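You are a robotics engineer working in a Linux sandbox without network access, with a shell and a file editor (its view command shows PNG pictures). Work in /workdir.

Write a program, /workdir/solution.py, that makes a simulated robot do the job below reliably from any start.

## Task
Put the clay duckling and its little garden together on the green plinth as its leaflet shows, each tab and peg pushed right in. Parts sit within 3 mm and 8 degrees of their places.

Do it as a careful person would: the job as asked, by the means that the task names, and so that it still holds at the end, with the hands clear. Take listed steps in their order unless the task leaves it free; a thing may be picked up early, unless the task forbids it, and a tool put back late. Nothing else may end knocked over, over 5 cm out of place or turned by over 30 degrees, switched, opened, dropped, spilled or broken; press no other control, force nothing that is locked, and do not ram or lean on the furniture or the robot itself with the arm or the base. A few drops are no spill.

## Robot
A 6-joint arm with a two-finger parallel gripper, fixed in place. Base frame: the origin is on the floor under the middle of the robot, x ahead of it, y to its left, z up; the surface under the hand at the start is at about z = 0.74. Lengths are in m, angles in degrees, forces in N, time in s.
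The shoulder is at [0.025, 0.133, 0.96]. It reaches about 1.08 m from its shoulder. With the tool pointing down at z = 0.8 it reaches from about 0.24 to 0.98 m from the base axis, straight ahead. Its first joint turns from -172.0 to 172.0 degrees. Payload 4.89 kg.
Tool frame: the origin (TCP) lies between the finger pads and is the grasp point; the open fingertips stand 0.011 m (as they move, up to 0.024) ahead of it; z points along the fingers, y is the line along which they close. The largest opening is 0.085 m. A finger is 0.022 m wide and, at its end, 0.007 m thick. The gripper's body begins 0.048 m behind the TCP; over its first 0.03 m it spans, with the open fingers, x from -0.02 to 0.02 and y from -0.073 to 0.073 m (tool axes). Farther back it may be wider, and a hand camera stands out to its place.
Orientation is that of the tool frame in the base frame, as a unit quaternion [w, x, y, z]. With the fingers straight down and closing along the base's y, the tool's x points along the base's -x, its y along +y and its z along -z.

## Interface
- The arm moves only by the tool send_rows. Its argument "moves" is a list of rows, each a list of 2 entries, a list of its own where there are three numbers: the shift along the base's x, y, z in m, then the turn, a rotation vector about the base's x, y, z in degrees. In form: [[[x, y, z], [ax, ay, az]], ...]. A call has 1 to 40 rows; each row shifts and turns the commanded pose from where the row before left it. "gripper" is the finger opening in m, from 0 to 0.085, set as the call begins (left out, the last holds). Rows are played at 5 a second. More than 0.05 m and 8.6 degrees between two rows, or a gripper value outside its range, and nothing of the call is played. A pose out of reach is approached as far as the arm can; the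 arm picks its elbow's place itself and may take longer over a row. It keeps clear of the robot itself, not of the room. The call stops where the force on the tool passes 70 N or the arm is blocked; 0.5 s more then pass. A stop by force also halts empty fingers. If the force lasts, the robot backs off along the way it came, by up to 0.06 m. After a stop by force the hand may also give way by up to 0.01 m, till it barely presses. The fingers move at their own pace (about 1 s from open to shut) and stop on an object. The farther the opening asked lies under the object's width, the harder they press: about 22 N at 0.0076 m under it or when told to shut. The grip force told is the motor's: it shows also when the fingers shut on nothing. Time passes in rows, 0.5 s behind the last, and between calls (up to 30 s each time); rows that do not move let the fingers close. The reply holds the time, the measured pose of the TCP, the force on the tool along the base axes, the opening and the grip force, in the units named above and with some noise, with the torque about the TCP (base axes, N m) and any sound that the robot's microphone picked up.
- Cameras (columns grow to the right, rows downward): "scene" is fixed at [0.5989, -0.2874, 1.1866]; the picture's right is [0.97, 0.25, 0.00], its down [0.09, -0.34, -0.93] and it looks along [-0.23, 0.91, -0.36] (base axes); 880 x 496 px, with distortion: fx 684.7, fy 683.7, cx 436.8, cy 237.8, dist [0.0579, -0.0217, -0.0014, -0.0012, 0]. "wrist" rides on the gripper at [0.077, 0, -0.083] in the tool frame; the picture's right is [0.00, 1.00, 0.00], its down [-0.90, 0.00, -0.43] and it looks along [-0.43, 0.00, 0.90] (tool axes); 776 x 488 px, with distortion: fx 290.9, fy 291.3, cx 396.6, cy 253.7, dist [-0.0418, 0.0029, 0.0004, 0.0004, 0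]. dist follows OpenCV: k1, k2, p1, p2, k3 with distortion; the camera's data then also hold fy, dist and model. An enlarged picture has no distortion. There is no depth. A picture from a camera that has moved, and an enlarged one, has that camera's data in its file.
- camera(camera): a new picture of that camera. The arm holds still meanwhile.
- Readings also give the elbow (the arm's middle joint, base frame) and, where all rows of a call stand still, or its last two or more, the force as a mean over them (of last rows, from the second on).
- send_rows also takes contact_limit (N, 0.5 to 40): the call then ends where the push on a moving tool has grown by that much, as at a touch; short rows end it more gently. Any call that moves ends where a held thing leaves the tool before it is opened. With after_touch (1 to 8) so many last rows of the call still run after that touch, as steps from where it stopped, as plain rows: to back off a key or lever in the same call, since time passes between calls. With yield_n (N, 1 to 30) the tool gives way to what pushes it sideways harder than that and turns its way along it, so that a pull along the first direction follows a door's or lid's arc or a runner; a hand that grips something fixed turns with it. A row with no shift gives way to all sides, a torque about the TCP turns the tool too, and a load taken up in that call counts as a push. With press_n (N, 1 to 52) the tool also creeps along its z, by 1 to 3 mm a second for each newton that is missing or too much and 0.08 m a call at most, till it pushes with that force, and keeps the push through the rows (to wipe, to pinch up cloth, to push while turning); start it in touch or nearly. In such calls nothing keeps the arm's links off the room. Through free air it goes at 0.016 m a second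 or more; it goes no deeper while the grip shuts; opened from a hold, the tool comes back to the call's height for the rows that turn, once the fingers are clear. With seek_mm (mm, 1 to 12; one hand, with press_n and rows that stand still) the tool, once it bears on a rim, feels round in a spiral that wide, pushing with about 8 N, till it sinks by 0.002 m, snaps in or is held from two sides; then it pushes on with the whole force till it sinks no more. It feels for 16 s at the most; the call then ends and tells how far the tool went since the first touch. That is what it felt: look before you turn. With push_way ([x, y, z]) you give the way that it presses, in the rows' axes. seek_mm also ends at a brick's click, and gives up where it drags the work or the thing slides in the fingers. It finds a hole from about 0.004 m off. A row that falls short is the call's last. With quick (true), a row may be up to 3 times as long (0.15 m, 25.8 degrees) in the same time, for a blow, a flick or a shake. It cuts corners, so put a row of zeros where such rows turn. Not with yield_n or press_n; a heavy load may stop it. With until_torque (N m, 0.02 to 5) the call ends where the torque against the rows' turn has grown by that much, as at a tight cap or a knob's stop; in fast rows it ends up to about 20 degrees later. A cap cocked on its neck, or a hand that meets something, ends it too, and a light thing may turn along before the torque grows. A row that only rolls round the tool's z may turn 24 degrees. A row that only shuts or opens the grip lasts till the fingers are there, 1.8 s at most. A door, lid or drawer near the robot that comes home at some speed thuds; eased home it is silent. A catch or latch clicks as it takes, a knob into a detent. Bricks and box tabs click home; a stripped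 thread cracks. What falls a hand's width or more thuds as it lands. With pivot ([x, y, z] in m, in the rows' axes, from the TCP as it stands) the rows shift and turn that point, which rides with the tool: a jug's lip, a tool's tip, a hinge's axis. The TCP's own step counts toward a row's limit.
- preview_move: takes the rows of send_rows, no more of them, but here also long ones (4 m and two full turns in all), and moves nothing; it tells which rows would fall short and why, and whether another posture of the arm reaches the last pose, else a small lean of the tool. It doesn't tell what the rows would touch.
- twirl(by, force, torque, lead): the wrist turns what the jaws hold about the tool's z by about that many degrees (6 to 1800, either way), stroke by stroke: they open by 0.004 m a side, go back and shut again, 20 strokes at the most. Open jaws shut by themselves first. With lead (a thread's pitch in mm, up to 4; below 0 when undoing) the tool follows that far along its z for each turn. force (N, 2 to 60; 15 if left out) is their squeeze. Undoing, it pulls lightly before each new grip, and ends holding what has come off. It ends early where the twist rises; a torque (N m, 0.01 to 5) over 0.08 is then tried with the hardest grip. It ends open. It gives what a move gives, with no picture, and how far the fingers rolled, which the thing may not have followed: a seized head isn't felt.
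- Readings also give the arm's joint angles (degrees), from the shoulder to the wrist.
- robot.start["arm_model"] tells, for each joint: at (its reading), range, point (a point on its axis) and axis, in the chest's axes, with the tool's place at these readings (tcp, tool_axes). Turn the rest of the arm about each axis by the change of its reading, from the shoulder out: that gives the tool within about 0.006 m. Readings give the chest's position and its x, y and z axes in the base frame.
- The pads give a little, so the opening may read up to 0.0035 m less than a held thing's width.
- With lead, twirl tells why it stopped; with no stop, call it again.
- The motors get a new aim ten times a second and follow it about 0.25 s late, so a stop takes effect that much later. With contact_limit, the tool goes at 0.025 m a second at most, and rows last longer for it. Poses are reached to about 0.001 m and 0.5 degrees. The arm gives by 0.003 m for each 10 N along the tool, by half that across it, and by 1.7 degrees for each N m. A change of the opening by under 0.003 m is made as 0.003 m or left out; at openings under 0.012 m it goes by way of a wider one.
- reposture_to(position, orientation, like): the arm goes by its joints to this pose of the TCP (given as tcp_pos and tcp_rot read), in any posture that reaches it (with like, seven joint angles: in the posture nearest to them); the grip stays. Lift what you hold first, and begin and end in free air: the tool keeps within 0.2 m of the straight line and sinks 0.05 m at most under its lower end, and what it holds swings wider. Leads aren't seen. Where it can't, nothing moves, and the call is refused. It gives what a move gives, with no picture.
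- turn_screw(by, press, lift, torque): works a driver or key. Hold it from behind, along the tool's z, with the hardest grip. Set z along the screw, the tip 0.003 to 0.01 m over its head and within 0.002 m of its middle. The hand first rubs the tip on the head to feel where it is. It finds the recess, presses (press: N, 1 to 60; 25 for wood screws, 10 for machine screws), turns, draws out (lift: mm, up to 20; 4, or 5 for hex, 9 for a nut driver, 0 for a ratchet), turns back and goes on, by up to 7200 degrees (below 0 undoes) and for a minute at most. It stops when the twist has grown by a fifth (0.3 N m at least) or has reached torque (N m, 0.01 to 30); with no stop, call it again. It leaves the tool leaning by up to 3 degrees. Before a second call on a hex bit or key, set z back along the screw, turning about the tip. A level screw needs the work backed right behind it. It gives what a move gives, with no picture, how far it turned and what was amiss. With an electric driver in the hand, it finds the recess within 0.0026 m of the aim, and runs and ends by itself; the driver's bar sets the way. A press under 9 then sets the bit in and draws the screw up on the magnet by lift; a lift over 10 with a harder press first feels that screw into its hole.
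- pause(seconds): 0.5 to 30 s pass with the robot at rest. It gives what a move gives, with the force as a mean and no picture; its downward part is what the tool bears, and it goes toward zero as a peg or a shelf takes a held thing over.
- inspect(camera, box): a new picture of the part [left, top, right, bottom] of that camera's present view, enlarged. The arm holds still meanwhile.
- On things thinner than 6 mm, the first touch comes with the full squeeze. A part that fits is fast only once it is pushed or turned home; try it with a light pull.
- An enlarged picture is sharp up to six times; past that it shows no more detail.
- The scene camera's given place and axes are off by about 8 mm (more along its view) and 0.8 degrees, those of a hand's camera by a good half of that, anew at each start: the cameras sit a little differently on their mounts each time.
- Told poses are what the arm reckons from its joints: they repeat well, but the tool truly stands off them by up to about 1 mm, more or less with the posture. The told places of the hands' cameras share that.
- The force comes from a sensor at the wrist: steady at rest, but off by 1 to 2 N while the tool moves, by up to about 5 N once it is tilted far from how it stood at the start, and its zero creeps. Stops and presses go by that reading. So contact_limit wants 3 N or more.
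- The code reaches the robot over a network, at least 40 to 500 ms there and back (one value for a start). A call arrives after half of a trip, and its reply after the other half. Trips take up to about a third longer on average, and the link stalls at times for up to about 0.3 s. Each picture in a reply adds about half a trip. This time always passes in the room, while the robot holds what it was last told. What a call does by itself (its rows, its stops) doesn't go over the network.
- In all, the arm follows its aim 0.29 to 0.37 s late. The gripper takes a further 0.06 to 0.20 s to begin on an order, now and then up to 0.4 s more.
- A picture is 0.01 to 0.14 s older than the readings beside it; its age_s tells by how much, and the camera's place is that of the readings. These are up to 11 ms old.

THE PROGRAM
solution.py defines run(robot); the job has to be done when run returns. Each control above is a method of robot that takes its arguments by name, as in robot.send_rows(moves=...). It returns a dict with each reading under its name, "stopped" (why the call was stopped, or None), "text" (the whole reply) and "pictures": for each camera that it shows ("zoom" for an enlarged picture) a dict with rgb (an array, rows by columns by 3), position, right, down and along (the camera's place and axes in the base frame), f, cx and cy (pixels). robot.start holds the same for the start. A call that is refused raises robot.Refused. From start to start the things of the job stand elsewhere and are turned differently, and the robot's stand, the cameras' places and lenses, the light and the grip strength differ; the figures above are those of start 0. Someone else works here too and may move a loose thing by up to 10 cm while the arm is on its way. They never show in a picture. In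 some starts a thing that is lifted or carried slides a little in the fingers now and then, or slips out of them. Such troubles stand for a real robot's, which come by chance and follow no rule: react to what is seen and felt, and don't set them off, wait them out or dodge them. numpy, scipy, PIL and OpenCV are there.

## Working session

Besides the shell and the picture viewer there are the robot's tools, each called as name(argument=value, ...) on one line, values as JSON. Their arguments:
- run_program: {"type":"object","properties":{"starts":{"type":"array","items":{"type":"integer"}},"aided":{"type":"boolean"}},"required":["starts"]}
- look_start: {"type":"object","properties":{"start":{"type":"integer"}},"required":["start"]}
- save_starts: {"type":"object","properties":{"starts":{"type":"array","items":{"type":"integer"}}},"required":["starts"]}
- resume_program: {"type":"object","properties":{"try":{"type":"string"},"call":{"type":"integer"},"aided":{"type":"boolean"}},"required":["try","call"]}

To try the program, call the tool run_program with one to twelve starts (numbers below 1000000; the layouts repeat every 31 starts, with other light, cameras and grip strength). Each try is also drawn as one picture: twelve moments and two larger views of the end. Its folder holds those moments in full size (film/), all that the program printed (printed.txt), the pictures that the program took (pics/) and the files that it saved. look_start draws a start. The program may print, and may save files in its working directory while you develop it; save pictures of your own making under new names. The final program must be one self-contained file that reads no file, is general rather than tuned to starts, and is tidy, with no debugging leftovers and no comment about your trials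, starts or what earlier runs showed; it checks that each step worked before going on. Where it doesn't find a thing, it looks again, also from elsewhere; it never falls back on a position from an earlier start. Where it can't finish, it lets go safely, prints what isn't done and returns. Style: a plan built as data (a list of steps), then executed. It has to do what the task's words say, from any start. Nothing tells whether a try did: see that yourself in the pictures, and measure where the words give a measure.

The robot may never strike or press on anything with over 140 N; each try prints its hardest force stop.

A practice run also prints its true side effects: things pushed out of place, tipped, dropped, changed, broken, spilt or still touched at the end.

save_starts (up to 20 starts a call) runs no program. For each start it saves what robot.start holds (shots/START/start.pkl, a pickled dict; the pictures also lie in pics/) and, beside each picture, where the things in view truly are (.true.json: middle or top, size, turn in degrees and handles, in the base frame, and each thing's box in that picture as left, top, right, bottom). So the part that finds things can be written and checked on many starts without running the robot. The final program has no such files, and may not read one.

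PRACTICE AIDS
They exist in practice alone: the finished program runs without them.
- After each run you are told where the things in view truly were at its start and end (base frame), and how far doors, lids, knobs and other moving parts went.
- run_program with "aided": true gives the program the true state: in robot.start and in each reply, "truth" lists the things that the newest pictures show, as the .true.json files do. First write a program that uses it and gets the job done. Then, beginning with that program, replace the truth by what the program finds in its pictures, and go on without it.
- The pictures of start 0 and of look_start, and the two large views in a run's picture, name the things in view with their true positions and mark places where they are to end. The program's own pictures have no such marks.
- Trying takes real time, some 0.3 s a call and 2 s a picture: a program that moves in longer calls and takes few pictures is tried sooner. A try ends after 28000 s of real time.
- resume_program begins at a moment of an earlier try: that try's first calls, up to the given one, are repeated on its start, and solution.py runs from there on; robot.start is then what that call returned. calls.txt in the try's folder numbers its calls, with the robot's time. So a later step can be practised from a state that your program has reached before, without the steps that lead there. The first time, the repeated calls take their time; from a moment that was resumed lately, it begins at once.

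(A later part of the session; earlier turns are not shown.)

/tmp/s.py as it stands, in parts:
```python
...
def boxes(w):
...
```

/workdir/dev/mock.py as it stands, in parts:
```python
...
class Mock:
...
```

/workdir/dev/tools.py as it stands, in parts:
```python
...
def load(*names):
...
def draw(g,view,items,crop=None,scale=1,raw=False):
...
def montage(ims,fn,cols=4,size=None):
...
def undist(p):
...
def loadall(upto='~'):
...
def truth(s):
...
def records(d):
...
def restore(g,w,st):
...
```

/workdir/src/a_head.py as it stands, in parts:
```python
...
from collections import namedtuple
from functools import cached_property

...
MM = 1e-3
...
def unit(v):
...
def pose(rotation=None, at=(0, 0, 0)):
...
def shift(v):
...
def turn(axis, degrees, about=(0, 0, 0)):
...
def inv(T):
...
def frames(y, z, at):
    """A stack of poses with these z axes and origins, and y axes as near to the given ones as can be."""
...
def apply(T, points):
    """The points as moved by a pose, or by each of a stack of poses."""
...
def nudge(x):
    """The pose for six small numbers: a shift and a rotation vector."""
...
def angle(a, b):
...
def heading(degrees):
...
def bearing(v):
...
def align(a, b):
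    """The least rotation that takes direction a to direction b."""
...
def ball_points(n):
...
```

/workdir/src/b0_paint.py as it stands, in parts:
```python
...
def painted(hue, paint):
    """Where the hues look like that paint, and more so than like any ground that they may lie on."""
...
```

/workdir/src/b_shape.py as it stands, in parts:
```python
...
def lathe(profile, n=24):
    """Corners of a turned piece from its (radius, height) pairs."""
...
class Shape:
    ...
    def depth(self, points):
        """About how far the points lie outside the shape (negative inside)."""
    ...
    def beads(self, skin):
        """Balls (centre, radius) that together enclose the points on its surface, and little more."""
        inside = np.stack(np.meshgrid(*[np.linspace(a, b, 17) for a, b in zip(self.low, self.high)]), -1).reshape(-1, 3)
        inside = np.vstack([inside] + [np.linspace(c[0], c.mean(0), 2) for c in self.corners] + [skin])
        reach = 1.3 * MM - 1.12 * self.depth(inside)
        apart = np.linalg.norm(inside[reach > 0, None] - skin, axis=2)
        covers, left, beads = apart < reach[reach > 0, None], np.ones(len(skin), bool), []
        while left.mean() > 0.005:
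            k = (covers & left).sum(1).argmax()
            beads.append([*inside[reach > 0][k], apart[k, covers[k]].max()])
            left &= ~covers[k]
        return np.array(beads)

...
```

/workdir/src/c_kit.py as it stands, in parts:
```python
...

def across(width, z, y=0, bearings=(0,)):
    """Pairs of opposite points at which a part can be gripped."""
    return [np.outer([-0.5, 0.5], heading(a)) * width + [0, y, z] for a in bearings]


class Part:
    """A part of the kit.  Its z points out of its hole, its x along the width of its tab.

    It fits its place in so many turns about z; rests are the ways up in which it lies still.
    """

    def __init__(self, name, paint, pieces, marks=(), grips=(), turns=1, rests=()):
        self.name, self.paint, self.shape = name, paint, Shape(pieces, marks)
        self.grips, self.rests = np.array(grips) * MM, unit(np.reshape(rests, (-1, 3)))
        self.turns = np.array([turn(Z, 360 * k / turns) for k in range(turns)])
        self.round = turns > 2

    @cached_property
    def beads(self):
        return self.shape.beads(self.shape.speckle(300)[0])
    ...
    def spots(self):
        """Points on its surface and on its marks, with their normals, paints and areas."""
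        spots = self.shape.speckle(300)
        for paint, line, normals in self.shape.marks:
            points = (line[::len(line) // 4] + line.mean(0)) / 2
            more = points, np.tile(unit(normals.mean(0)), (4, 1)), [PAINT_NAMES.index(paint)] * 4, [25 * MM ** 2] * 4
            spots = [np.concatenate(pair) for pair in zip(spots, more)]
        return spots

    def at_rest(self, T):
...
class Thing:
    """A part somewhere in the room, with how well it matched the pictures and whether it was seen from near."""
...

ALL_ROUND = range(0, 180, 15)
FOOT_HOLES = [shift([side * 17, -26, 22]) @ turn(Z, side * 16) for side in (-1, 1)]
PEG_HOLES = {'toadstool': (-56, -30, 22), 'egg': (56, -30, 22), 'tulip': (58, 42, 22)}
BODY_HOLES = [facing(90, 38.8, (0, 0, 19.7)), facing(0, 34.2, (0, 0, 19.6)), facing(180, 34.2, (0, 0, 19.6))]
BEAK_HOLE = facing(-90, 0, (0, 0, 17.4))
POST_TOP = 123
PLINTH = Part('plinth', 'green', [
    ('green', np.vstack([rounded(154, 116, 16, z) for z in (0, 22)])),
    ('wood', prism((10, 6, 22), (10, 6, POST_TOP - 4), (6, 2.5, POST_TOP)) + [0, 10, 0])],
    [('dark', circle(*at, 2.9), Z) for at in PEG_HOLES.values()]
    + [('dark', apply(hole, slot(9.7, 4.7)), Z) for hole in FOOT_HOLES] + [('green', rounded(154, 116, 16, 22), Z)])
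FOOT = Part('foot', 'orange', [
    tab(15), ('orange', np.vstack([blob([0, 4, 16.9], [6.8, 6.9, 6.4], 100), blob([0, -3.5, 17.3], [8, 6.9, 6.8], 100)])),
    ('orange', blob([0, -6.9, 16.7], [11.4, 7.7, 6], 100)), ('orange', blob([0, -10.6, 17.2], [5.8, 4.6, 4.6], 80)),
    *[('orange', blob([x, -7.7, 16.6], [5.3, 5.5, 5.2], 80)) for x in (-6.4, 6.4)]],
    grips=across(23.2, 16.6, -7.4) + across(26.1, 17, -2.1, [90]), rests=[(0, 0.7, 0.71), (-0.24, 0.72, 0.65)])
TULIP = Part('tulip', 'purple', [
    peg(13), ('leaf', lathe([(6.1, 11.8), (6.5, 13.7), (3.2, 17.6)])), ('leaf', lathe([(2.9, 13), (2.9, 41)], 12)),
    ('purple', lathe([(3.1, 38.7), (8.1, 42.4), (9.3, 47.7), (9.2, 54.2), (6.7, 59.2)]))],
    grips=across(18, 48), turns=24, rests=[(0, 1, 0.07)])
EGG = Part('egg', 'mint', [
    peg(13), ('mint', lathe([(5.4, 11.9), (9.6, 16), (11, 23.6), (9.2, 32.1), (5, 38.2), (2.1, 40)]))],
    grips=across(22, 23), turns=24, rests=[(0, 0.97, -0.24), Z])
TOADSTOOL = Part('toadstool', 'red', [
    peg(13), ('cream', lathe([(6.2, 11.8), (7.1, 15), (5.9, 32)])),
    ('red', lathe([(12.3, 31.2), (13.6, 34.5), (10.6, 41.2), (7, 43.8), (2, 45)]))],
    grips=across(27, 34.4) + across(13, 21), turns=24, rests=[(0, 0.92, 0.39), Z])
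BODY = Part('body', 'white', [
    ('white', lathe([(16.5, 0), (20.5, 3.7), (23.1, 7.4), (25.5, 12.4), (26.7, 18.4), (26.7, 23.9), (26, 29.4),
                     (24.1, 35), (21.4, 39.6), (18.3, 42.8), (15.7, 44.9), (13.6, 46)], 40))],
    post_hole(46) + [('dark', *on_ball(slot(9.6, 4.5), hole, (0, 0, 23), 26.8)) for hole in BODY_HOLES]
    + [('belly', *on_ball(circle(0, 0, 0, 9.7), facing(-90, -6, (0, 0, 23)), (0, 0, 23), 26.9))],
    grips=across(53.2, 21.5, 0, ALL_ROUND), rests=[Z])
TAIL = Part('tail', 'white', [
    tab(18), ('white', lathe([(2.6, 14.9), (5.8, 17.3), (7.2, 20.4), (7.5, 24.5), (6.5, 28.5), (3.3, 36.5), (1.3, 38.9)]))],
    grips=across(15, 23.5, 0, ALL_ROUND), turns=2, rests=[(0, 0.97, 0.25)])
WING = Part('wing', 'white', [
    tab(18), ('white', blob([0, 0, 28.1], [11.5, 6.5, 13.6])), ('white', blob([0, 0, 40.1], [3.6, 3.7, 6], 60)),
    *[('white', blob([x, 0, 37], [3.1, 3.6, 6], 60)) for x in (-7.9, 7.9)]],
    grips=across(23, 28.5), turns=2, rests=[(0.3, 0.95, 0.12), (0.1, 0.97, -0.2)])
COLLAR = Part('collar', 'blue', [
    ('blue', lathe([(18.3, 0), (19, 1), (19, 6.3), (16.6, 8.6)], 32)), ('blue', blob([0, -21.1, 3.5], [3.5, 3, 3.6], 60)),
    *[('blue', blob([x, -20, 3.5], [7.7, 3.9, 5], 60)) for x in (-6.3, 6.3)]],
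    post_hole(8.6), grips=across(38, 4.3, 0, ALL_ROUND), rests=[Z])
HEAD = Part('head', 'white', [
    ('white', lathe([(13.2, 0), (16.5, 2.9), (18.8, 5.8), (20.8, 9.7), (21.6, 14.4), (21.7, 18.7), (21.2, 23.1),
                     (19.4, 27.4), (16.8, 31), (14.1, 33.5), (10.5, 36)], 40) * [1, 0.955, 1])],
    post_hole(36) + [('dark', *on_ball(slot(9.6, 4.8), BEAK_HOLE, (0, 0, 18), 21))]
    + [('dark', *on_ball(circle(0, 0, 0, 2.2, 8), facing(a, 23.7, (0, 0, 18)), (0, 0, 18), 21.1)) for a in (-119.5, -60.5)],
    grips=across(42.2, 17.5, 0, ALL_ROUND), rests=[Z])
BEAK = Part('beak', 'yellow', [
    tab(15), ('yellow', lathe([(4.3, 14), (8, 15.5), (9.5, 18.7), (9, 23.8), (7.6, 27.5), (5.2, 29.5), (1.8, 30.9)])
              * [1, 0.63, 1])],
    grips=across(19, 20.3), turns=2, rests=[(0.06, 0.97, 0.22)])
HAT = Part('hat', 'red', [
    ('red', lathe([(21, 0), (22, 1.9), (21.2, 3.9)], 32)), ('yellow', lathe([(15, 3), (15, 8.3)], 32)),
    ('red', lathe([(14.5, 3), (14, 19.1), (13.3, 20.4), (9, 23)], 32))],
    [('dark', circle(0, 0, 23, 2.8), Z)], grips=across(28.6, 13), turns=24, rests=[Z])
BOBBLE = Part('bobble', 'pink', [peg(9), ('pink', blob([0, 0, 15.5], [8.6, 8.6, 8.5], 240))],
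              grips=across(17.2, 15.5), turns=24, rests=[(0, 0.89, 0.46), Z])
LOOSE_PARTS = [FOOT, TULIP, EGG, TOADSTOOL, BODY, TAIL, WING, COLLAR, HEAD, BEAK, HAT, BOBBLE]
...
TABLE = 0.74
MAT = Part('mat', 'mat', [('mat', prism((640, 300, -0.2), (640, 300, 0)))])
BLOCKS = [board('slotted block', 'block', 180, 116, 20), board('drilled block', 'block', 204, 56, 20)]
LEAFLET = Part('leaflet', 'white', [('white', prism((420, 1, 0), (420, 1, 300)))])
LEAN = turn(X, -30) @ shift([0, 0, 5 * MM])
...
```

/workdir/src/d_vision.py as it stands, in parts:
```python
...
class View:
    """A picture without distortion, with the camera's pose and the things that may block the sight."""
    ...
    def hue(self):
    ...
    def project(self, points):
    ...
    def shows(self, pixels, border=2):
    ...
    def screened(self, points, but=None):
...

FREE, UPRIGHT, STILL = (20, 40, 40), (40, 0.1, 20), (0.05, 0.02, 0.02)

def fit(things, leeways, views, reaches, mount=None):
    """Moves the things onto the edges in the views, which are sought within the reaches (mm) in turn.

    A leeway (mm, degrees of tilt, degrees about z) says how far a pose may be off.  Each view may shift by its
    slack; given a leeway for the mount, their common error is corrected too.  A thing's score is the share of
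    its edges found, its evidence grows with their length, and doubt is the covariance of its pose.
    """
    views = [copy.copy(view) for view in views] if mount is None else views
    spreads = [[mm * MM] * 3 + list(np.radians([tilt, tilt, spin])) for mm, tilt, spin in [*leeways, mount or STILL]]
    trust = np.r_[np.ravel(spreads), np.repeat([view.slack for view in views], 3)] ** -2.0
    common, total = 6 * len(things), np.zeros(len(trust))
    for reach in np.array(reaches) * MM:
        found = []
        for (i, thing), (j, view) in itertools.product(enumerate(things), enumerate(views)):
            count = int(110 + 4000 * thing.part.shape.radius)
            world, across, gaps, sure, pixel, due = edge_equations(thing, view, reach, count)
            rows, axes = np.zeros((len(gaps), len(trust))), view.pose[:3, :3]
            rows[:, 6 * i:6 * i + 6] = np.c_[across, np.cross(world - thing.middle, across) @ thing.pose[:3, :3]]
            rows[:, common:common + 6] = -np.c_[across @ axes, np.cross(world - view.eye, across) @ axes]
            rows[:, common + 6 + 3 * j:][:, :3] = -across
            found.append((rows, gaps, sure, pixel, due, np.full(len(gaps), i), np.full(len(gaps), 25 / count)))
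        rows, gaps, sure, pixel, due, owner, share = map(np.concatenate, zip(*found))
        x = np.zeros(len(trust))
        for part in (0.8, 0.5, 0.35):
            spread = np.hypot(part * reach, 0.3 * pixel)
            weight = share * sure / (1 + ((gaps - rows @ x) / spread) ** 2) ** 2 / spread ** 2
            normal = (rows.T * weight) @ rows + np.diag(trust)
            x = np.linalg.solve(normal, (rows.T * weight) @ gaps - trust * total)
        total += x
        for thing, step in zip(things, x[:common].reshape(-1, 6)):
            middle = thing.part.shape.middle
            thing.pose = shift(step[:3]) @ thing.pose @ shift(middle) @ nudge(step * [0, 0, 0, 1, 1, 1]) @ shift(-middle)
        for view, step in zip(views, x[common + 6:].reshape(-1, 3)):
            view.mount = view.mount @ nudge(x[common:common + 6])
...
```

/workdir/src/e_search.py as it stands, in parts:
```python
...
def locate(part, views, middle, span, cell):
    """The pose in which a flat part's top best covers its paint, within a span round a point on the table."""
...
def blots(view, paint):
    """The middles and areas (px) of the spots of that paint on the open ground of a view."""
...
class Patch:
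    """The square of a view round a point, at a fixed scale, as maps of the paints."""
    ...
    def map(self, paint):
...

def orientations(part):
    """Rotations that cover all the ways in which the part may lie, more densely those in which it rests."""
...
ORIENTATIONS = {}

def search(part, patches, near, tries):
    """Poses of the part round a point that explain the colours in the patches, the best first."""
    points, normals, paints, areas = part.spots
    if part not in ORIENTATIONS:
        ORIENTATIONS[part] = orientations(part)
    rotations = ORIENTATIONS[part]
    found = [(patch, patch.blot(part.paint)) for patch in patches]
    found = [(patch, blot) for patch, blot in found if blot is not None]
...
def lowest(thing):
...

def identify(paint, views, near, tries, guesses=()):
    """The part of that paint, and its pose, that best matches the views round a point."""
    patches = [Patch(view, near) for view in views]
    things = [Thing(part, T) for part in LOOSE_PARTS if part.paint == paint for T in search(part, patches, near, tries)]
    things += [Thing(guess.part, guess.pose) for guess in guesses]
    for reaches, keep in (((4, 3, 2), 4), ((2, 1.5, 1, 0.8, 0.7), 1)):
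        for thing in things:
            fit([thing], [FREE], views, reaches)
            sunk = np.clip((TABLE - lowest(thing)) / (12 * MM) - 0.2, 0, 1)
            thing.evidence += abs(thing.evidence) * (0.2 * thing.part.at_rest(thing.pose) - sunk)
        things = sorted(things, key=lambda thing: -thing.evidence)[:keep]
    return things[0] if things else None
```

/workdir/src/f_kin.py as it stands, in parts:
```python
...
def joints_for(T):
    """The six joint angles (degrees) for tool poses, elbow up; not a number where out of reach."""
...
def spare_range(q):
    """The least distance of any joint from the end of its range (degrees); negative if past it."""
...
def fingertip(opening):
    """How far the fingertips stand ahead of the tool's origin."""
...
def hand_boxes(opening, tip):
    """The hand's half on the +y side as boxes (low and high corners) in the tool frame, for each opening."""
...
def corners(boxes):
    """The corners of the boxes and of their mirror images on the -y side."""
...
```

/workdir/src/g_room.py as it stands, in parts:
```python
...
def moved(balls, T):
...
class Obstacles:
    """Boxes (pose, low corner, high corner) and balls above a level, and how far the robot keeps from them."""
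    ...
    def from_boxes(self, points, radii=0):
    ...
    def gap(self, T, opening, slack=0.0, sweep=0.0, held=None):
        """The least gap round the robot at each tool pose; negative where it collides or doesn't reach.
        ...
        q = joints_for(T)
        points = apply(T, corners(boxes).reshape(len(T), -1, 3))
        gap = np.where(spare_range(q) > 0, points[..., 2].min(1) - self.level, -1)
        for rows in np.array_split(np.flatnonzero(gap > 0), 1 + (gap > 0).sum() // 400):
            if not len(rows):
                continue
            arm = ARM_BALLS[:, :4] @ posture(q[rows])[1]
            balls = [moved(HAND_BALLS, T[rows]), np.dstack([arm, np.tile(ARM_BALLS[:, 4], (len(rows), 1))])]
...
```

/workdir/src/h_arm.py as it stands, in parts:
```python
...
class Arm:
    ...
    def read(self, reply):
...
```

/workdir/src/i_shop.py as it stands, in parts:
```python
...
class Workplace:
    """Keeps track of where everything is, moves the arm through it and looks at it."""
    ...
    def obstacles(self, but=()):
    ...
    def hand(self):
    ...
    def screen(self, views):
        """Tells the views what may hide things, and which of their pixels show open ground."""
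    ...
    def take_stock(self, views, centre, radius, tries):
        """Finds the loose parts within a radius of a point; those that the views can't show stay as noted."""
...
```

View /tmp/o.png

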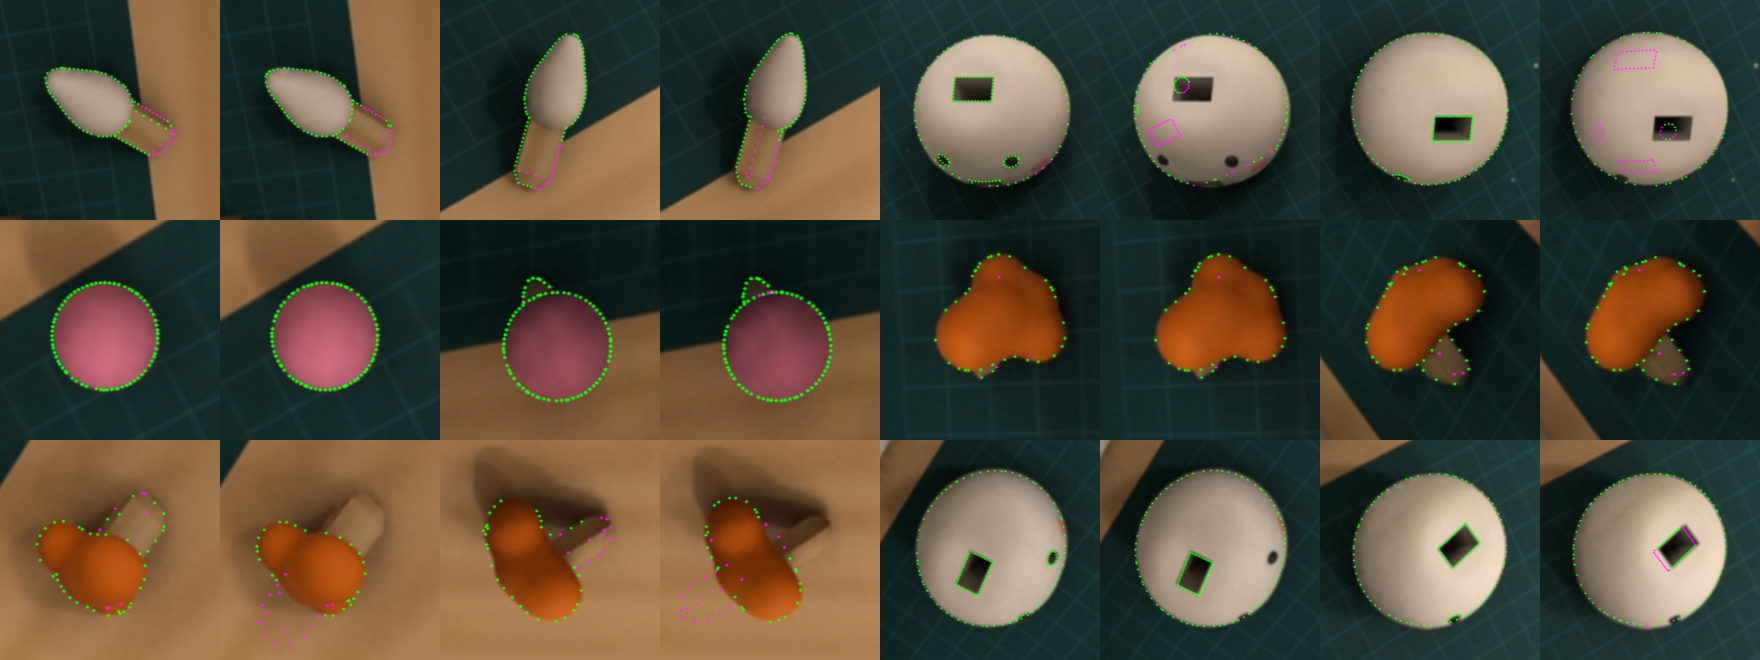

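```bash
cd /workdir && python3 - <<'E'
p='src/d_vision.py'; s=open(p).read()
s=s.replace("np.cross(world - thing.middle, across) @ thing.pose[:3, :3]]","np.cross(world - thing.middle, across)]")
s=s.replace("""            middle = thing.part.shape.middle
            thing.pose = shift(step[:3]) @ thing.pose @ shift(middle) @ nudge(step * [0, 0, 0, 1, 1, 1]) @ shift(-middle)
""","""            thing.pose = shift(thing.middle) @ nudge(step) @ shift(-thing.middle) @ thing.pose
""")
s=s.replace("FREE, UPRIGHT, STILL = (20, 40, 40), (40, 0.1, 20), (0.05, 0.02, 0.02)","FREE, RESTING, UPRIGHT, STILL = (20, 40, 40), (20, 2, 40), (40, 0.1, 20), (0.05, 0.02, 0.02)")
s=s.replace("(mm, degrees of tilt, degrees about z)","(mm, degrees of tilt, degrees about the vertical)")
open(p,'w').write(s)
p='src/e_search.py'; s=open(p).read()
a=s.index("def orientations"); b=s.index("def search")
s=s[:a]+'''@cache
def orientations(part, resting):
    """Rotations that cover the ways in which the part rests on a table, or else all ways in which it may lie."""
    if resting:
        poses = [turn(Z, a) @ align(up, Z) for up in part.rests for a in range(0, 360, 6)]
    elif part.round:
        poses = [align(Z, axis) for axis in ball_points(400)]
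    else:
        poses = [turn(Z, a) @ align(up, Z) for up in ball_points(170) for a in range(0, 360, 18)
                 if len(part.turns) == 1 or up[1] > -0.1]
    return np.array(poses)[:, :3, :3]


'''+s[b:]
s=s.replace("def search(part, patches, near, tries):","def search(part, rotations, patches, near, tries):")
s=s.replace("""    if part not in ORIENTATIONS:
        ORIENTATIONS[part] = orientations(part)
    rotations = ORIENTATIONS[part]
""","")
a=s.index("def identify")
s=s[:a]+'''def identify(paint, views, near, tries, guesses=()):
    """The part of that paint, and its pose, that best matches the views round a point."""
    patches = [Patch(view, near) for view in views]
    trials = [(Thing(part, T), leeway) for part in LOOSE_PARTS if part.paint == paint for leeway in (RESTING, FREE)
              for T in search(part, orientations(part, leeway is RESTING), patches, near, tries)]
    trials += [(Thing(old.part, old.pose), RESTING if old.part.at_rest(old.pose) else FREE) for old in guesses]
    for reaches, keep in (((4, 3, 2), 5), ((2, 1.5, 1, 0.8, 0.7), 1)):
        for thing, leeway in trials:
            fit([thing], [leeway], views, reaches)
            sunk = np.clip((TABLE - lowest(thing)) / (12 * MM) - 0.2, 0, 1)
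            thing.evidence += abs(thing.evidence) * (0.2 * (leeway is RESTING and thing.part.at_rest(thing.pose)) - sunk)
        trials = sorted(trials, key=lambda trial: -trial[0].evidence)[:keep]
    return trials[0][0] if trials else None
'''
open(p,'w').write(s)
p='src/c_kit.py'; s=open(p).read(); s=s.replace("[25 * MM ** 2] * 4","[50 * MM ** 2] * 4"); open(p,'w').write(s)
p='src/a_head.py'; s=open(p).read(); s=s.replace("import cached_property","import cache, cached_property"); open(p,'w').write(s)
E
(python3 /tmp/m.py 0 9 > /tmp/o1 2>&1 & python3 /tmp/m.py 3 12 > /tmp/o2 2>&1; wait); cat /tmp/o1 /tmp/o2
cat > /tmp/f.py <<'E'
import sys; sys.path.insert(0,'/workdir/dev')
from near import *
s=9;w=Workplace(mock.Mock(s)); pics=[]
for r in records(f'010_start{s}'):
    if r[0]=='send_rows': w.arm.read(r[2])
    if r[0]=='inspect': pics.append((r[1]['camera'],r[2]['pictures']['zoom'],w.hand()))
    if r[0]=='state': restore(g,w,r[2]); break
for cam,p,h in pics[3:9]:
    v=View(p,w.mounts[cam],w.gains[cam]); v.hand=h; w.screen([v]); P=np.array([.382,.863,.756]); u=v.project(P)
    if v.shows(u): c,r=u.round().astype(int); print(u,v.ground[r,c],v.hue[r-2:r+3,c],v.rgb[r,c],painted(v.hue,'pink')[r-8:r+9,c-8:c+9].sum(),v.screened(P[None]),blots(v,'pink'))
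E
python3 /tmp/f.py
```

```text
0 foot 0.57; foot 0.67 e2; toadstool 0.73; tulip 0.54; egg 0.77; body 0.77; wing 0.54; wing 0.64; tail 0.78; collar 0.68; head 0.81; beak 0.77; hat 0.57; bobble 0.86
16
  near: foot 0.71 0.4mm 0d; wing 0.75 0.4mm 0d; foot 0.78 0.3mm 0d; body 0.84 0.3mm 0d; hat 0.80 0.3mm 0d; head 0.79 0.3mm 0d; collar 0.93 0.7mm 0d; beak 0.85 0.4mm 1d; bobble 0.93 0.3mm 2d; toadstool 0.74 0.2mm 0d; tulip 0.66 0.6mm 0d; egg 0.90 0.1mm 0d; wing 0.79 0.6mm 0d; tail 0.82 0.1mm 2d 16
9 foot 0.67 e4; foot 0.57 e3; toadstool 0.47 e4; tulip 0.62 e5; egg 0.69 e3; body 0.51 e3; wing 0.53 e4; wing 0.69 e4; tail 0.51 e3; collar 0.63 e4; head 0.52 e3; beak 0.65 e3; hat 0.57 e4; MISSING hat bobble[0.385, 0.865, 0.752]
12
  near: tail 0.72 0.4mm 2d; wing 0.80 0.7mm 1d; body 0.72 0.3mm 0d; head 0.72 0.4mm 0d; collar 0.82 0.2mm 0d; hat 0.75 0.7mm 0d; foot 0.70 0.1mm 0d; wing 0.74 0.4mm 0d; tulip 0.76 0.2mm 0d; egg 0.83 0.4mm 0d; toadstool 0.74 0.5mm 0d; foot 0.75 0.2mm 1d; beak 0.82 0.2mm 1d 18
3 foot 0.56; foot 0.73; toadstool 0.59; tulip 0.52; egg 0.91; body 0.76; wing 0.53; wing 0.50; tail 0.69; collar 0.74; head 0.78; beak 0.72; hat 0.63; bobble 0.47 e4 t63/0
14
  near: toadstool 0.74 0.1mm 1d; tail 0.77 0.1mm 2d; wing 0.76 0.2mm 0d; collar 0.92 0.1mm 0d; wing 0.76 0.3mm 0d; head 0.77 0.1mm 0d; body 0.83 0.2mm 0d; egg 0.92 0.1mm 0d; hat 0.82 0.2mm 0d; tulip 0.78 0.2mm 0d; bobble 0.90 0.3mm 1d; foot 0.79 0.1mm 0d; beak 0.81 0.0mm 2d; foot 0.62 0.8mm 1d 16
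12 foot 0.57; foot 0.58; toadstool 0.57 e3; tulip 0.36; egg 0.77; body 0.49 y-179; wing 0.66 e2; wing 0.68; tail 0.70; collar 0.67; head 0.59; beak 0.79; hat 0.67; bobble 0.73 e2
16
  near: foot 0.74 0.2mm 0d; collar 0.86 0.1mm 0d; body 0.76 0.2mm 0d; beak 0.80 0.2mm 1d; wing 0.73 0.1mm 1d; head 0.70 0.2mm 0d; toadstool 0.60 0.1mm 0d; egg 0.89 0.2mm 0d; bobble 0.85 0.2mm 1d; wing 0.78 0.1mm 0d; foot 0.66 0.6mm 0d; tail 0.84 0.2mm 1d; tulip 0.73 0.1mm 0d 15
[476.98   8.09] True [[0.22 0.04]
 [0.22 0.04]
 [0.22 0.04]
 [0.22 0.04]
 [0.22 0.04]] [142.05  74.02  85.02] 220 [False] [(array([477.65,  10.13]), np.int32(252))]
[444.85 209.73] True [[0.23 0.04]
 [0.23 0.04]
 [0.22 0.04]
 [0.22 0.04]
 [0.22 0.04]] [144.56  75.67  87.56] 134 [False] [(array([445.62, 211.45]), np.int32(133))]
[540.68 382.91] False [[ 0.04 -0.06]
 [ 0.04 -0.06]
 [ 0.03 -0.06]
 [ 0.02 -0.06]
 [ 0.02 -0.07]] [26.03 23.83 19.53] 0 [ True] []
[689.41 294.66] True [[0.22 0.04]
 [0.22 0.04]
 [0.22 0.04]
 [0.23 0.04]
 [0.23 0.04]] [137.84  71.48  83.12] 166 [False] [(array([689.15, 295.47]), np.int32(170))]
```

```bash
cd /workdir && cat >> /tmp/f.py <<'E'
V=[]
for cam,p,h in pics[3:9]:
    v=View(p,w.mounts[cam],w.gains[cam]); v.hand=h; V.append(v)
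old=g['identify']
def idf(paint,views,near,tries,guesses=()):
    t=old(paint,views,near,tries,guesses)
    if paint=='pink':
        print(paint,near*1000,len(views),t and (t.score,t.middle*1000,t.pose[2]))
        if t: montage([cv2.getRectSubPix(draw(g,v,[t],scale=4),(300,300),4*v.project(t.middle)) for v in views],'/tmp/o.png',3)
    return t
g['identify']=idf
w.take_stock(V,P,.05,4)
E
python3 /tmp/f.py | tail -5
```

```text
 [0.22 0.04]
 [0.22 0.04]
 [0.23 0.04]
 [0.23 0.04]] [137.84  71.48  83.12] 166 [False] [(array([689.15, 295.47]), np.int32(170))]
pink [383.49 863.57 754.  ] 2 (np.float64(0.29231308672569833), array([383.8 , 866.32, 753.81]), array([ 0.4 ,  0.74, -0.54,  0.76]))
```

View /tmp/o.png

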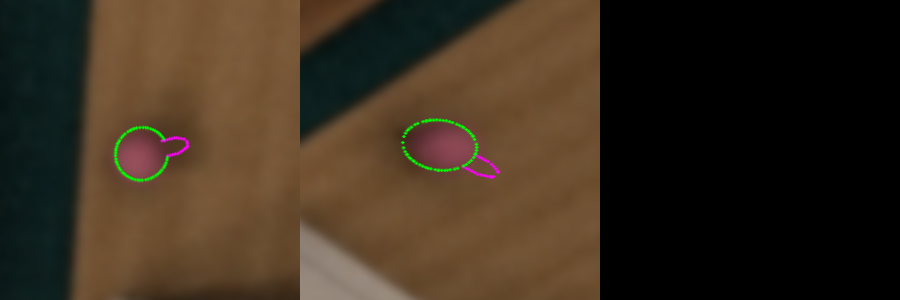

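```bash
cd /workdir && python3 - <<'E'
import re
p='src/c_kit.py'; s=open(p).read()
a=s.index("def across("); b=s.index("class Part:"); s=s[:a]+s[b:]
s=s.replace("ALL_ROUND = range(0, 180, 15)\n","")
s=s.replace("grips=across(28.6, 13), turns=24","grip=lathe([(14.3, 13)]), turns=24")
s=re.sub(r"grips=across\(.*?\), (turns|rests)",r"\1",s)
s=s.replace("""    It fits its place in so many turns about z; rests are the ways up in which it lies still.
    \"\"\"

    def __init__(self, name, paint, pieces, marks=(), grips=(), turns=1, rests=()):""","""    It is gripped by the pieces of its main paint, unless other points are given.  It fits its place in so many
    turns about z; rests are the ways up in which it lies still.
    \"\"\"

    def __init__(self, name, paint, pieces, marks=(), grip=None, turns=1, rests=()):""")
s=s.replace("        self.grips, self.rests = np.array(grips) * MM, unit(np.reshape(rests, (-1, 3)))\n",
"        self.grip = MM * (np.vstack([points for own, points in pieces if own == paint]) if grip is None else grip)\n        self.rests = unit(np.reshape(rests, (-1, 3)))\n")
s+='''
# A step puts a part on a seat in its host's frame; depth is the way from the first touch to the seat (m).
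Step = namedtuple('Step', 'name part host seat depth')


def step(name, part, host, hole, sunk, depth=12):
    """The step for a seat that lies sunk below a hole's mouth (all in mm)."""
    seat = hole @ shift(-sunk * Z)
    return Step(name, part, host, pose(seat[:3, :3], seat[:3, 3] * MM), depth * MM)


def on_post(part, height):
    return step(part.name, part, PLINTH, shift([0, 10, height]), 0, POST_TOP - height)


PLAN = [
    step('left foot', FOOT, PLINTH, FOOT_HOLES[0], 12),
    step('right foot', FOOT, PLINTH, FOOT_HOLES[1], 12),
    *[step(part.name, part, PLINTH, shift(PEG_HOLES[part.name]), 12) for part in (TOADSTOOL, TULIP, EGG)],
    on_post(BODY, 22),
    step('tail', TAIL, BODY, BODY_HOLES[0] @ shift(28.8 * Z), 12),
    step('right wing', WING, BODY, BODY_HOLES[1] @ shift(28.6 * Z), 12),
    step('left wing', WING, BODY, BODY_HOLES[2] @ shift(28.6 * Z), 12),
    on_post(COLLAR, 68),
    on_post(HEAD, 76.6),
    step('beak', BEAK, HEAD, BEAK_HOLE @ shift(20.6 * Z), 12),
    on_post(HAT, 112.6),
    step('bobble', BOBBLE, HAT, shift(23 * Z), 7, 7),
]
'''
open(p,'w').write(s)
E
cat > src/j_grasp.py <<'E'


# ---------------------------------------------------------------- choosing a grip

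# The tool's pose in the part's frame, the width gripped, how much wider the fingers come, the part's goal.
Grasp = namedtuple('Grasp', 'pose width slack goal cost')
PAD, STANDOFF, HOVER = 11 * MM, 35 * MM, 7 * MM
LETTING_GO = 4.5 * MM


def short_of(value, enough, scale):
    return (np.maximum(enough - value, 0) / scale) ** 2


def pinches(thing):
    """Tool poses in the part's frame that pinch it across level lines or its own axes; their widths and costs."""
    points = thing.part.grip
    axes = np.vstack([heading(np.arange(0, 360, 7.5)) @ thing.pose[:3, :3], X, -X, Y, -Y])
    reach = axes @ points.T
    weights = [np.exp((side - side.max(1)[:, None]) / (0.3 * MM)) for side in (-reach, reach)]
    contacts = np.stack([w @ points / w.sum(1)[:, None] for w in weights], 1)
    skew = np.degrees(np.arccos(np.clip((unit(contacts[:, 1] - contacts[:, 0]) * axes).sum(1), -1, 1)))
    down = -thing.pose[2, :3]
    usable = np.flatnonzero((skew < 20) & (abs(axes @ down) < 0.8))
    k, lean, across, deep = map(np.ravel, np.meshgrid(usable, np.radians(np.arange(-75, 76, 7.5)),
                                                      np.array([-8, -5, 0, 5, 8]) * MM, np.array([2.6, 4, 7, 12]) * MM))
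    y, width, middle = axes[k], np.ptp(reach, axis=1)[k], contacts[k].mean(1)
    level = unit(np.cross(y, down))
    z = np.cos(lean)[:, None] * np.cross(level, y) + np.sin(lean)[:, None] * level
    G = frames(y, z, middle - z * (fingertip(width) - deep)[:, None] - np.cross(y, z) * across[:, None])
    touch = (contacts[k] - G[:, None, :3, 3]) @ G[:, :3, :3]
    margin = np.minimum(fingertip(width)[:, None] - touch[..., 2], PAD - abs(touch[..., 0])).min(1)
    cost = short_of(margin, 6.5 * MM, 2.8 * MM) + (skew[k] / 12) ** 2 + 10 * abs(across)
    return G[margin > 1.2 * MM], width[margin > 1.2 * MM], cost[margin > 1.2 * MM]


def awkwardness(T):
    """The cost of tool poses for their lean and for joints near their ends."""
    spare = spare_range(joints_for(T))
    return np.where(spare > 3, 1.2 * (1 + T[:, 2, 2]) + short_of(spare, 15, 8), np.inf)


def tightness(gap):
    return np.where(gap > 0.4 * MM, short_of(gap, 3.5 * MM, 2 * MM), np.inf)


def picks(thing, obstacles):
    """The pinches that can take the thing from where it lies: poses, widths, slacks and costs."""
    G, width, cost = pinches(thing)
    T = thing.pose @ G
    cost = cost + np.maximum(awkwardness(T), awkwardness(T @ shift(-STANDOFF * Z)))
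    tight = np.full((2, len(T)), np.inf)
    slacks = np.array([4.5, 9]) * MM
    own = Obstacles(0, [], [moved(thing.part.beads - [0, 0, 0, 2.5 * MM], thing.pose)])
    rows = np.flatnonzero(cost < np.inf)
    for k, slack in enumerate(slacks):
        tight[k, rows] = tightness(obstacles.gap(T[rows], width[rows], slack, STANDOFF)) + 0.7 * (k == 0)
        rows = rows[tight[k, rows] < np.inf]
    cost = cost + tight.min(0)
    rows = np.flatnonzero(cost < np.inf)
    rows = rows[own.gap(T[rows], width[rows], 0, STANDOFF) > 0]
    return G[rows], width[rows], slacks[tight.argmin(0)[rows]], cost[rows]


def best_grasp(picked, goals, surcharges, depth, obstacles):
    """The cheapest of the picks for putting the part at one of the goals, coming from so far out along its z."""
    G, width, slack, cost = picked
    if not len(G):
        return None
    bounds = np.array([cost + extra + awkwardness(goal @ G) for goal, extra in zip(goals, surcharges)])
    order, best = np.argsort(bounds, axis=None)[:min((bounds < np.inf).sum(), 40000)], None
    for start in range(0, len(order), 400):
        j, k = np.unravel_index(order[start:start + 400], bounds.shape)
        if best is not None and best.cost <= bounds[j[0], k[0]] + 0.1:
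            break
        total = bounds[j, k] + tightness(obstacles.gap(goals[j] @ G[k], width[k], LETTING_GO, STANDOFF))
        free = total < np.inf
        before = (goals[j] @ shift((depth + HOVER) * Z) @ G[k])[free]
        total[free] += tightness(obstacles.gap(before, width[k][free]) - 1.5 * MM) + 0.2 * awkwardness(before)
        if total.min() < (np.inf if best is None else best.cost):
            j, k = j[total.argmin()], k[total.argmin()]
            best = Grasp(G[k], width[k], slack[k], goals[j], total.min())
    return best
E
cat > dev/scenes.py <<'E'
# offline scenes from the true places
from near import *
g=loadall('k'); globals().update(g)
def scene(s):
    fn=f'/workdir/dev/scene{s}.pkl'; w=Workplace(mock.Mock(s)); TH=truth(s); by=lambda n:[t for t in TH if n in t['name']]
    put=lambda part,t:Thing(part,shift([*t['centre'][:2],TABLE])@turn(Z,t['yaw']))
    if not os.path.exists(fn):
        V=[View(undist(w.robot.start['pictures'][c])) for c in('scene','wrist')]
        for v in V: v.hand=w.hand(); v.screens=[v.hand]
        mat=locate(MAT,V,np.zeros(3),1.3,8*MM); mat=Thing(MAT,mat.pose@turn(Z,180*(mat.pose[:3,1]@mat.pose[:3,3]<0)))
        if by('drilled'): t=by('drilled')[0]; mat.pose=put(MAT,t).pose@turn(Z,180*(heading(t['yaw'])@mat.pose[:3,0]<0))@shift([.16,-.075,0])
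        w.mat=mat; pl=put(PLINTH,by('plinth')[0])
        for v in V: fit([mat,pl],[STILL if by('drilled') else UPRIGHT,STILL],[v],(30,20,14,10,7,5,3),mount=(10,.8,.8))
        gs=[Thing(LEAFLET,mat.pose@shift([x,.165,0])@LEAN) for x in np.arange(-.02,.24,.03)]
        for x in gs: fit([x],[(30,1,1)],V[:1],(20,14,9,5,3))
        L=max(gs,key=lambda x:x.score); l=(inv(mat.pose)@L.pose)[:3,3]
        pickle.dump((mat.pose,mat.pose@shift([l[0],np.clip(l[1],.142,.165),0])@LEAN),open(fn,'wb'))
    M,L=pickle.load(open(fn,'rb')); w.mat,w.leaflet,w.plinth=Thing(MAT,M),Thing(LEAFLET,L),put(PLINTH,by('plinth')[0])
    w.blocks=[put(b,by(n)[0]) if by(n) else Thing(b,M@shift([-.16,y,0])) for b,n,y in zip(BLOCKS,('slotted','drilled'),(-.055,.075))]
    for t in TH:
        for part in LOOSE_PARTS:
            if max(t['size'])<.06 and 'carousel' not in t['name'] and (t['name'].split()[-1]==part.name or t['name'].startswith(part.name+' o')):
                up=min(part.rests,key=lambda u:abs(angle(u,Z)-t['tilt']))
                if abs(angle(up,Z)-t['tilt'])>4: up=np.array([0,np.sin(np.radians(t['tilt'])),np.cos(np.radians(t['tilt']))])
                R=align(up,Z); R=turn(Z,t['yaw']-bearing(R[:3,0]))@R
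                x=Thing(part,shift(t['centre'])@R@shift(-part.shape.middle)); x.pose=shift((TABLE-lowest(x))*Z)@x.pose; x.near=True; x.tilt=t['tilt']; w.loose.append(x)
    return w
E
cat > /tmp/p.py <<'E'
import sys; sys.path.insert(0,'/workdir/dev')
from scenes import *
for s in map(int,sys.argv[1:]):
    w=scene(s); out=[]; t0=time.time()
    for st in PLAN:
        host=w.plinth if st.host is PLINTH else next(t for t in w.built if t.part is st.host)
        goals=host.pose@st.seat@st.part.turns; c=[t for t in w.loose if t.part is st.part]
        if c:
            x=c[0]; ob=w.obstacles([x]); pk=picks(x,ob); G=best_grasp(pk,goals,[0]*len(goals),st.depth,ob); w.loose.remove(x)
            out.append(f"{st.part.name} "+(f"NONE({len(pk[0])},t{x.tilt})" if G is None else f"{G.cost:.1f}({angle((x.pose@G.pose)[:3,2],-Z):.0f}>{angle((G.goal@G.pose)[:3,2],-Z):.0f})"))
        b=Thing(st.part,goals[0]); b.near=True; w.built.append(b)
    print(s,' '.join(out),round(time.time()-t0),flush=True)
E
(python3 /tmp/p.py 0 1 2 3 4 5 6 7 > /tmp/o1 2>&1 & python3 /tmp/p.py 8 9 10 11 12 13 14 15 > /tmp/o2 2>&1; wait); cat /tmp/o1 /tmp/o2
```

```text
Traceback (most recent call last):
  File "/tmp/p.py", line 9, in <module>
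    x=c[0]; ob=w.obstacles([x]); pk=picks(x,ob); G=best_grasp(pk,goals,[0]*len(goals),st.depth,ob); w.loose.remove(x)
                                                   ~~~~~~~~~~^^^^^^^^^^^^^^^^^^^^^^^^^^^^^^^^^^^^^
  File "j_grasp", line 79, in best_grasp
  File "g_room", line 62, in gap
ValueError: cannot reshape array of size 0 into shape (0,newaxis,3)
Traceback (most recent call last):
  File "/tmp/p.py", line 9, in <module>
    x=c[0]; ob=w.obstacles([x]); pk=picks(x,ob); G=best_grasp(pk,goals,[0]*len(goals),st.depth,ob); w.loose.remove(x)
                                                   ~~~~~~~~~~^^^^^^^^^^^^^^^^^^^^^^^^^^^^^^^^^^^^^
  File "j_grasp", line 79, in best_grasp
  File "g_room", line 62, in gap
ValueError: cannot reshape array of size 0 into shape (0,newaxis,3)
```

```bash
cd /workdir && python3 - <<'E'
p='src/g_room.py'; s=open(p).read()
s=s.replace("corners(boxes).reshape(len(T), -1, 3))","corners(boxes).reshape(len(T), 16 * boxes.shape[1], 3))")
s=s.replace("""        for rows in np.array_split(np.flatnonzero(gap > 0), 1 + (gap > 0).sum() // 400):
            if not len(rows):
                continue
""","""        free = np.flatnonzero(gap > 0)
        for rows in (free[k:k + 400] for k in range(0, len(free), 400)):
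""")
open(p,'w').write(s)
E
(/usr/bin/time -f %MkB python3 /tmp/p.py 0 1 2 3 4 5 6 7 > /tmp/o1 2>&1 & python3 /tmp/p.py 8 9 10 11 12 13 14 15 > /tmp/o2 2>&1; wait); cat /tmp/o1 /tmp/o2
```

```text
bash: line 91: /usr/bin/time: No such file or directory
8 foot NONE(1131,t47) foot NONE(8,t44) toadstool 0.2(23>23) tulip 1.7(30>56) egg 0.0(0>0) body NONE(0,t0) tail NONE(876,t82) wing NONE(0,t83) wing 6.0(45>7) collar 2.8(8>8) head 0.0(0>0) beak 3.6(7>21) hat -0.0(0>0) bobble 0.8(8>8) 12
9 foot NONE(0,t44) foot NONE(623,t44) toadstool 0.1(15>15) tulip 3.7(30>67) egg NONE(102,t104) body NONE(0,t0) tail 2.7(52>28) wing 7.3(30>14) wing NONE(320,t102) collar 2.8(8>8) head 0.0(0>0) beak NONE(0,t77) hat -0.0(0>0) bobble 0.8(8>8) 9
10 foot NONE(1090,t47) foot NONE(2,t47) toadstool 0.0(8>8) tulip 1.7(23>63) egg -0.0(0>0) body NONE(0,t0) tail NONE(595,t76) wing NONE(304,t83) wing 6.3(7>28) collar 2.7(0>0) head -0.0(0>0) beak 2.2(0>13) hat -0.0(0>0) bobble 0.8(8>8) 10
11 foot 3.0(45>0) foot NONE(128,t47) toadstool 0.1(15>15) tulip 2.5(30>66) egg -0.0(0>0) body NONE(0,t0) tail NONE(12,t84) wing NONE(291,t102) wing 6.1(7>28) collar 2.7(0>0) head 0.0(0>0) beak 2.3(7>6) hat -0.0(0>0) bobble 0.9(15>15) 10
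12 foot NONE(0,t47) foot NONE(1158,t44) toadstool 0.0(8>8) tulip NONE(295,t86) egg -0.0(0>0) body NONE(0,t0) tail 3.1(45>21) wing NONE(0,t103) wing 6.0(7>29) collar 2.8(8>8) head 0.0(0>0) beak 2.4(0>13) hat -0.0(0>0) bobble 1.2(22>22) 9
13 foot NONE(409,t95) foot NONE(1129,t47) toadstool 0.0(8>8) tulip 2.3(8>81) egg 0.0(0>0) body NONE(0,t0) tail 2.4(52>28) wing 5.5(53>7) wing NONE(0,t83) collar 2.6(0>0) head 0.0(0>0) beak NONE(136,t77) hat 0.0(0>0) bobble 0.9(0>0) 11
14 foot NONE(923,t44) foot NONE(1195,t47) toadstool 0.1(15>15) tulip 1.7(23>63) egg -0.0(0>0) body NONE(0,t0) tail 3.9(52>29) wing 8.6(23>16) wing NONE(0,t83) collar 2.6(0>0) head -0.0(0>0) beak 2.3(7>6) hat -0.0(0>0) bobble 1.3(23>23) 10
15 foot NONE(693,t77) foot NONE(977,t44) toadstool 0.4(30>30) tulip 1.7(30>56) egg 0.4(23>23) body NONE(0,t0) tail NONE(142,t82) wing 5.8(45>1) wing 5.6(30>17) collar 3.9(0>0) head 0.0(0>0) beak 2.4(0>13) hat -0.0(0>0) bobble 0.9(0>0) 10
```

```bash
cd /workdir && cat /tmp/o1 | head -3; cat > /tmp/q.py <<'E'
import sys; sys.path.insert(0,'/workdir/dev')
from scenes import *
w=scene(14); st=PLAN[0]
x=[t for t in w.loose if t.part is FOOT][0]; ob=w.obstacles([x]); G,wd,sl,c=picks(x,ob); goal=w.plinth.pose@st.seat
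T=goal@G; aw=awkwardness(T); gp=ob.gap(T,wd,LETTING_GO,STANDOFF); tl=np.degrees(np.arccos(-T[:,2,2]))
print(len(G),(aw<np.inf).sum(),np.percentile(tl,[0,10,50]),np.sort(gp)[::-1][:10]*1000)
for k in np.argsort(tl)[:300:25]: print(tl[k].round(),aw[k].round(1),c[k].round(1),(gp[k]*1000).round(1),(wd[k]*1000).round(1),G[k,:3,1],G[k,:3,3]*1000,ob.from_boxes(apply(T[k:k+1],corners(hand_boxes(wd[k],fingertip(wd[k]))).reshape(-1,3)))*1000)
x=[t for t in w.loose if t.part is BODY][0]; G,wd,c=pinches(x); print(len(G),wd[:3],BODY.beads*1000)
own = Obstacles(0, [], [moved(x.part.beads - [0, 0, 0, 2.5 * MM], x.pose)]); print(np.sort(own.gap(x.pose@G,wd,0,STANDOFF))[::-1][:5])
E
python3 /tmp/q.py
```

```text
bash: line 91: /usr/bin/time: No such file or directory
923 553 [14.7  29.66 51.77] [-0.03 -0.45 -2.23 -8.67 -8.67 -9.   -9.   -9.41 -9.41 -9.55]
15.0 0.0 4.4 -11.5 23.3 [-1.   -0.04  0.04] [ 0.2   5.63 35.5 ] [-3.37]
22.0 inf 2.6 -1000.0 23.3 [ 1.    0.04 -0.04] [ 0.19  5.2  34.75] [-4.49]
24.0 0.1 4.7 -13.7 21.8 [ 0.84  0.39 -0.38] [ 0.35  6.83 31.54] [-10.71]
30.0 0.2 2.1 -13.1 23.3 [-1. -0.  0.] [ 0.01 10.07 31.45] [-7.02]
30.0 inf 2.7 -1000.0 23.1 [ 0.98  0.13 -0.13] [ 0.13  7.47 32.94] [-7.78]
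31.0 0.2 4.1 -15.6 22.5 [-0.95 -0.22  0.22] [ 1.71  3.33 35.26] [-6.73]
37.0 0.2 1.6 -13.1 23.3 [-1. -0.  0.] [ 0.01  4.63 32.73] [-5.2]
37.0 0.2 2.2 -14.2 23.2 [-1.    0.06 -0.06] [ 0.41 11.86 29.04] [-9.92]
37.0 0.2 2.0 -11.8 23.1 [-0.98 -0.13  0.13] [ 0.47  4.66 32.72] [-7.49]
38.0 1.8 2.1 -10.7 22.5 [ 0.95  0.22 -0.22] [-0.73  8.56 29.85] [-10.3]
38.0 0.3 5.3 -15.4 21.9 [ 0.89 -0.32  0.32] [ 1.33  9.08 29.98] [-10.41]
45.0 inf 1.9 -1000.0 23.3 [1. 0. 0.] [ 0.01  7.61 32.  ] [-4.95]
21840 [0.05 0.05 0.05] [[  0.     0.    23.    27.06]
 [ -3.34   0.    23.    27.05]
 [  3.34   0.    23.    27.05]
 [  0.     3.34  23.    27.02]
 [  0.   -10.01  14.37  17.26]]
[-0. -0. -0. -0. -0.]
```

```bash
cd /workdir && python3 - <<'E'
p='src/j_grasp.py'; s=open(p).read()
s=s.replace("own = Obstacles(0, [], [moved(thing.part.beads - [0, 0, 0, 2.5 * MM], thing.pose)])","own = Obstacles(0, [], [moved(np.pad(thing.part.spots[0][:150], ((0, 0), (0, 1))), thing.pose)])")
s=s.replace("own.gap(T[rows], width[rows], 0, STANDOFF) > 0]","own.gap(T[rows], width[rows], 0, STANDOFF) > -0.8 * MM]")
open(p,'w').write(s)
p='src/b_shape.py'; s=open(p).read()
s=s.replace("np.linspace(a, b, 17)","np.linspace(a, b, 21)").replace("reach = 1.3 * MM - 1.12 * self.depth(inside)","reach = 0.9 * MM - 1.03 * self.depth(inside)")
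open(p,'w').write(s)
E
cat > /tmp/q.py <<'E'
import sys; sys.path.insert(0,'/workdir/dev')
from scenes import *
t0=time.time(); print([(p.name,len(p.beads)) for p in LOOSE_PARTS],time.time()-t0)
for s in (14,12,10,8):
  w=scene(s); st=PLAN[0]
  for x in [t for t in w.loose if t.part is FOOT]:
    ob=w.obstacles([x]); G,wd,c=pinches(x); goal=w.plinth.pose@st.seat
    k=np.flatnonzero((G[:,2,2]<-.99)&(abs(G[:,0,1])>.99)); T=x.pose@G[k]
    free=Obstacles(TABLE,[],[np.zeros((1,4))]); gp=ob.gap(T,wd[k],.0045,STANDOFF); gt=free.gap(T,wd[k],.0045,STANDOFF); g2=ob.gap(goal@G[k],wd[k],LETTING_GO,STANDOFF)
    j=np.argsort(-np.minimum(gt,g2))[:2]
    print(s,apply(inv(w.mat.pose),x.middle),len(k),'table',gt[j]*1000,'all',gp[j]*1000,'place',g2[j]*1000,awkwardness(T[j]),awkwardness(goal@G[k][j]),'best table',gt.max()*1000,'best place',g2.max()*1000)
E
python3 /tmp/q.py
```

```text
[('foot', 33), ('tulip', 47), ('egg', 7), ('toadstool', 60), ('body', 27), ('tail', 22), ('wing', 41), ('collar', 81), ('head', 19), ('beak', 32), ('hat', 170), ('bobble', 3)] 1.1370813846588135
14 [-0.02 -0.08  0.01] 280 table [3.18 3.17] all [-9.48 -8.84] place [2.   1.22] [0.35 0.35] [0. 0.] best table 3.2523776344045574 best place 1.9992254871918012
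14 [ 0.14 -0.08  0.01] 320 table [3.18 3.18] all [-5.01 -7.29] place [2.   1.48] [0.35 0.35] [0. 0.] best table 3.2488693676012703 best place 1.9992254871918012
12 [-0.31  0.03  0.01] 320 table [-1000. -1000.] all [-1000. -1000.] place [-0.96 -2.21] [inf inf] [0.01 0.01] best table -1000.0 best place 1.9992254871918012
12 [-0.02 -0.27  0.01] 280 table [3.18 3.18] all [-11.75  -2.4 ] place [2. 2.] [0.87 0.35] [0. 0.] best table 3.2503172719294815 best place 1.9992254871918012
10 [-0.06 -0.16  0.01] 280 table [3.18 3.18] all [-20.01 -20.01] place [2. 2.] [0.35 1.33] [inf  0.] best table 3.247435830391998 best place 1.9992254871918012
10 [-0.19  0.23  0.01] 280 table [-1000. -1000.] all [-1000. -1000.] place [-0.57 -1.96] [inf inf] [0.01 0.01] best table -1000.0 best place 1.9992254871918012
8 [-0.01 -0.06  0.01] 320 table [3.18 3.18] all [ 3.18 -4.66] place [2. 2.] [inf inf] [0. 0.] best table 3.2467446621708973 best place 1.9992254871918012
8 [-0.25  0.21  0.01] 320 table [-1000. -1000.] all [-1000. -1000.] place [-1.09 -2.3 ] [inf inf] [0.01 0.01] best table -1000.0 best place 1.9992254871918012
```

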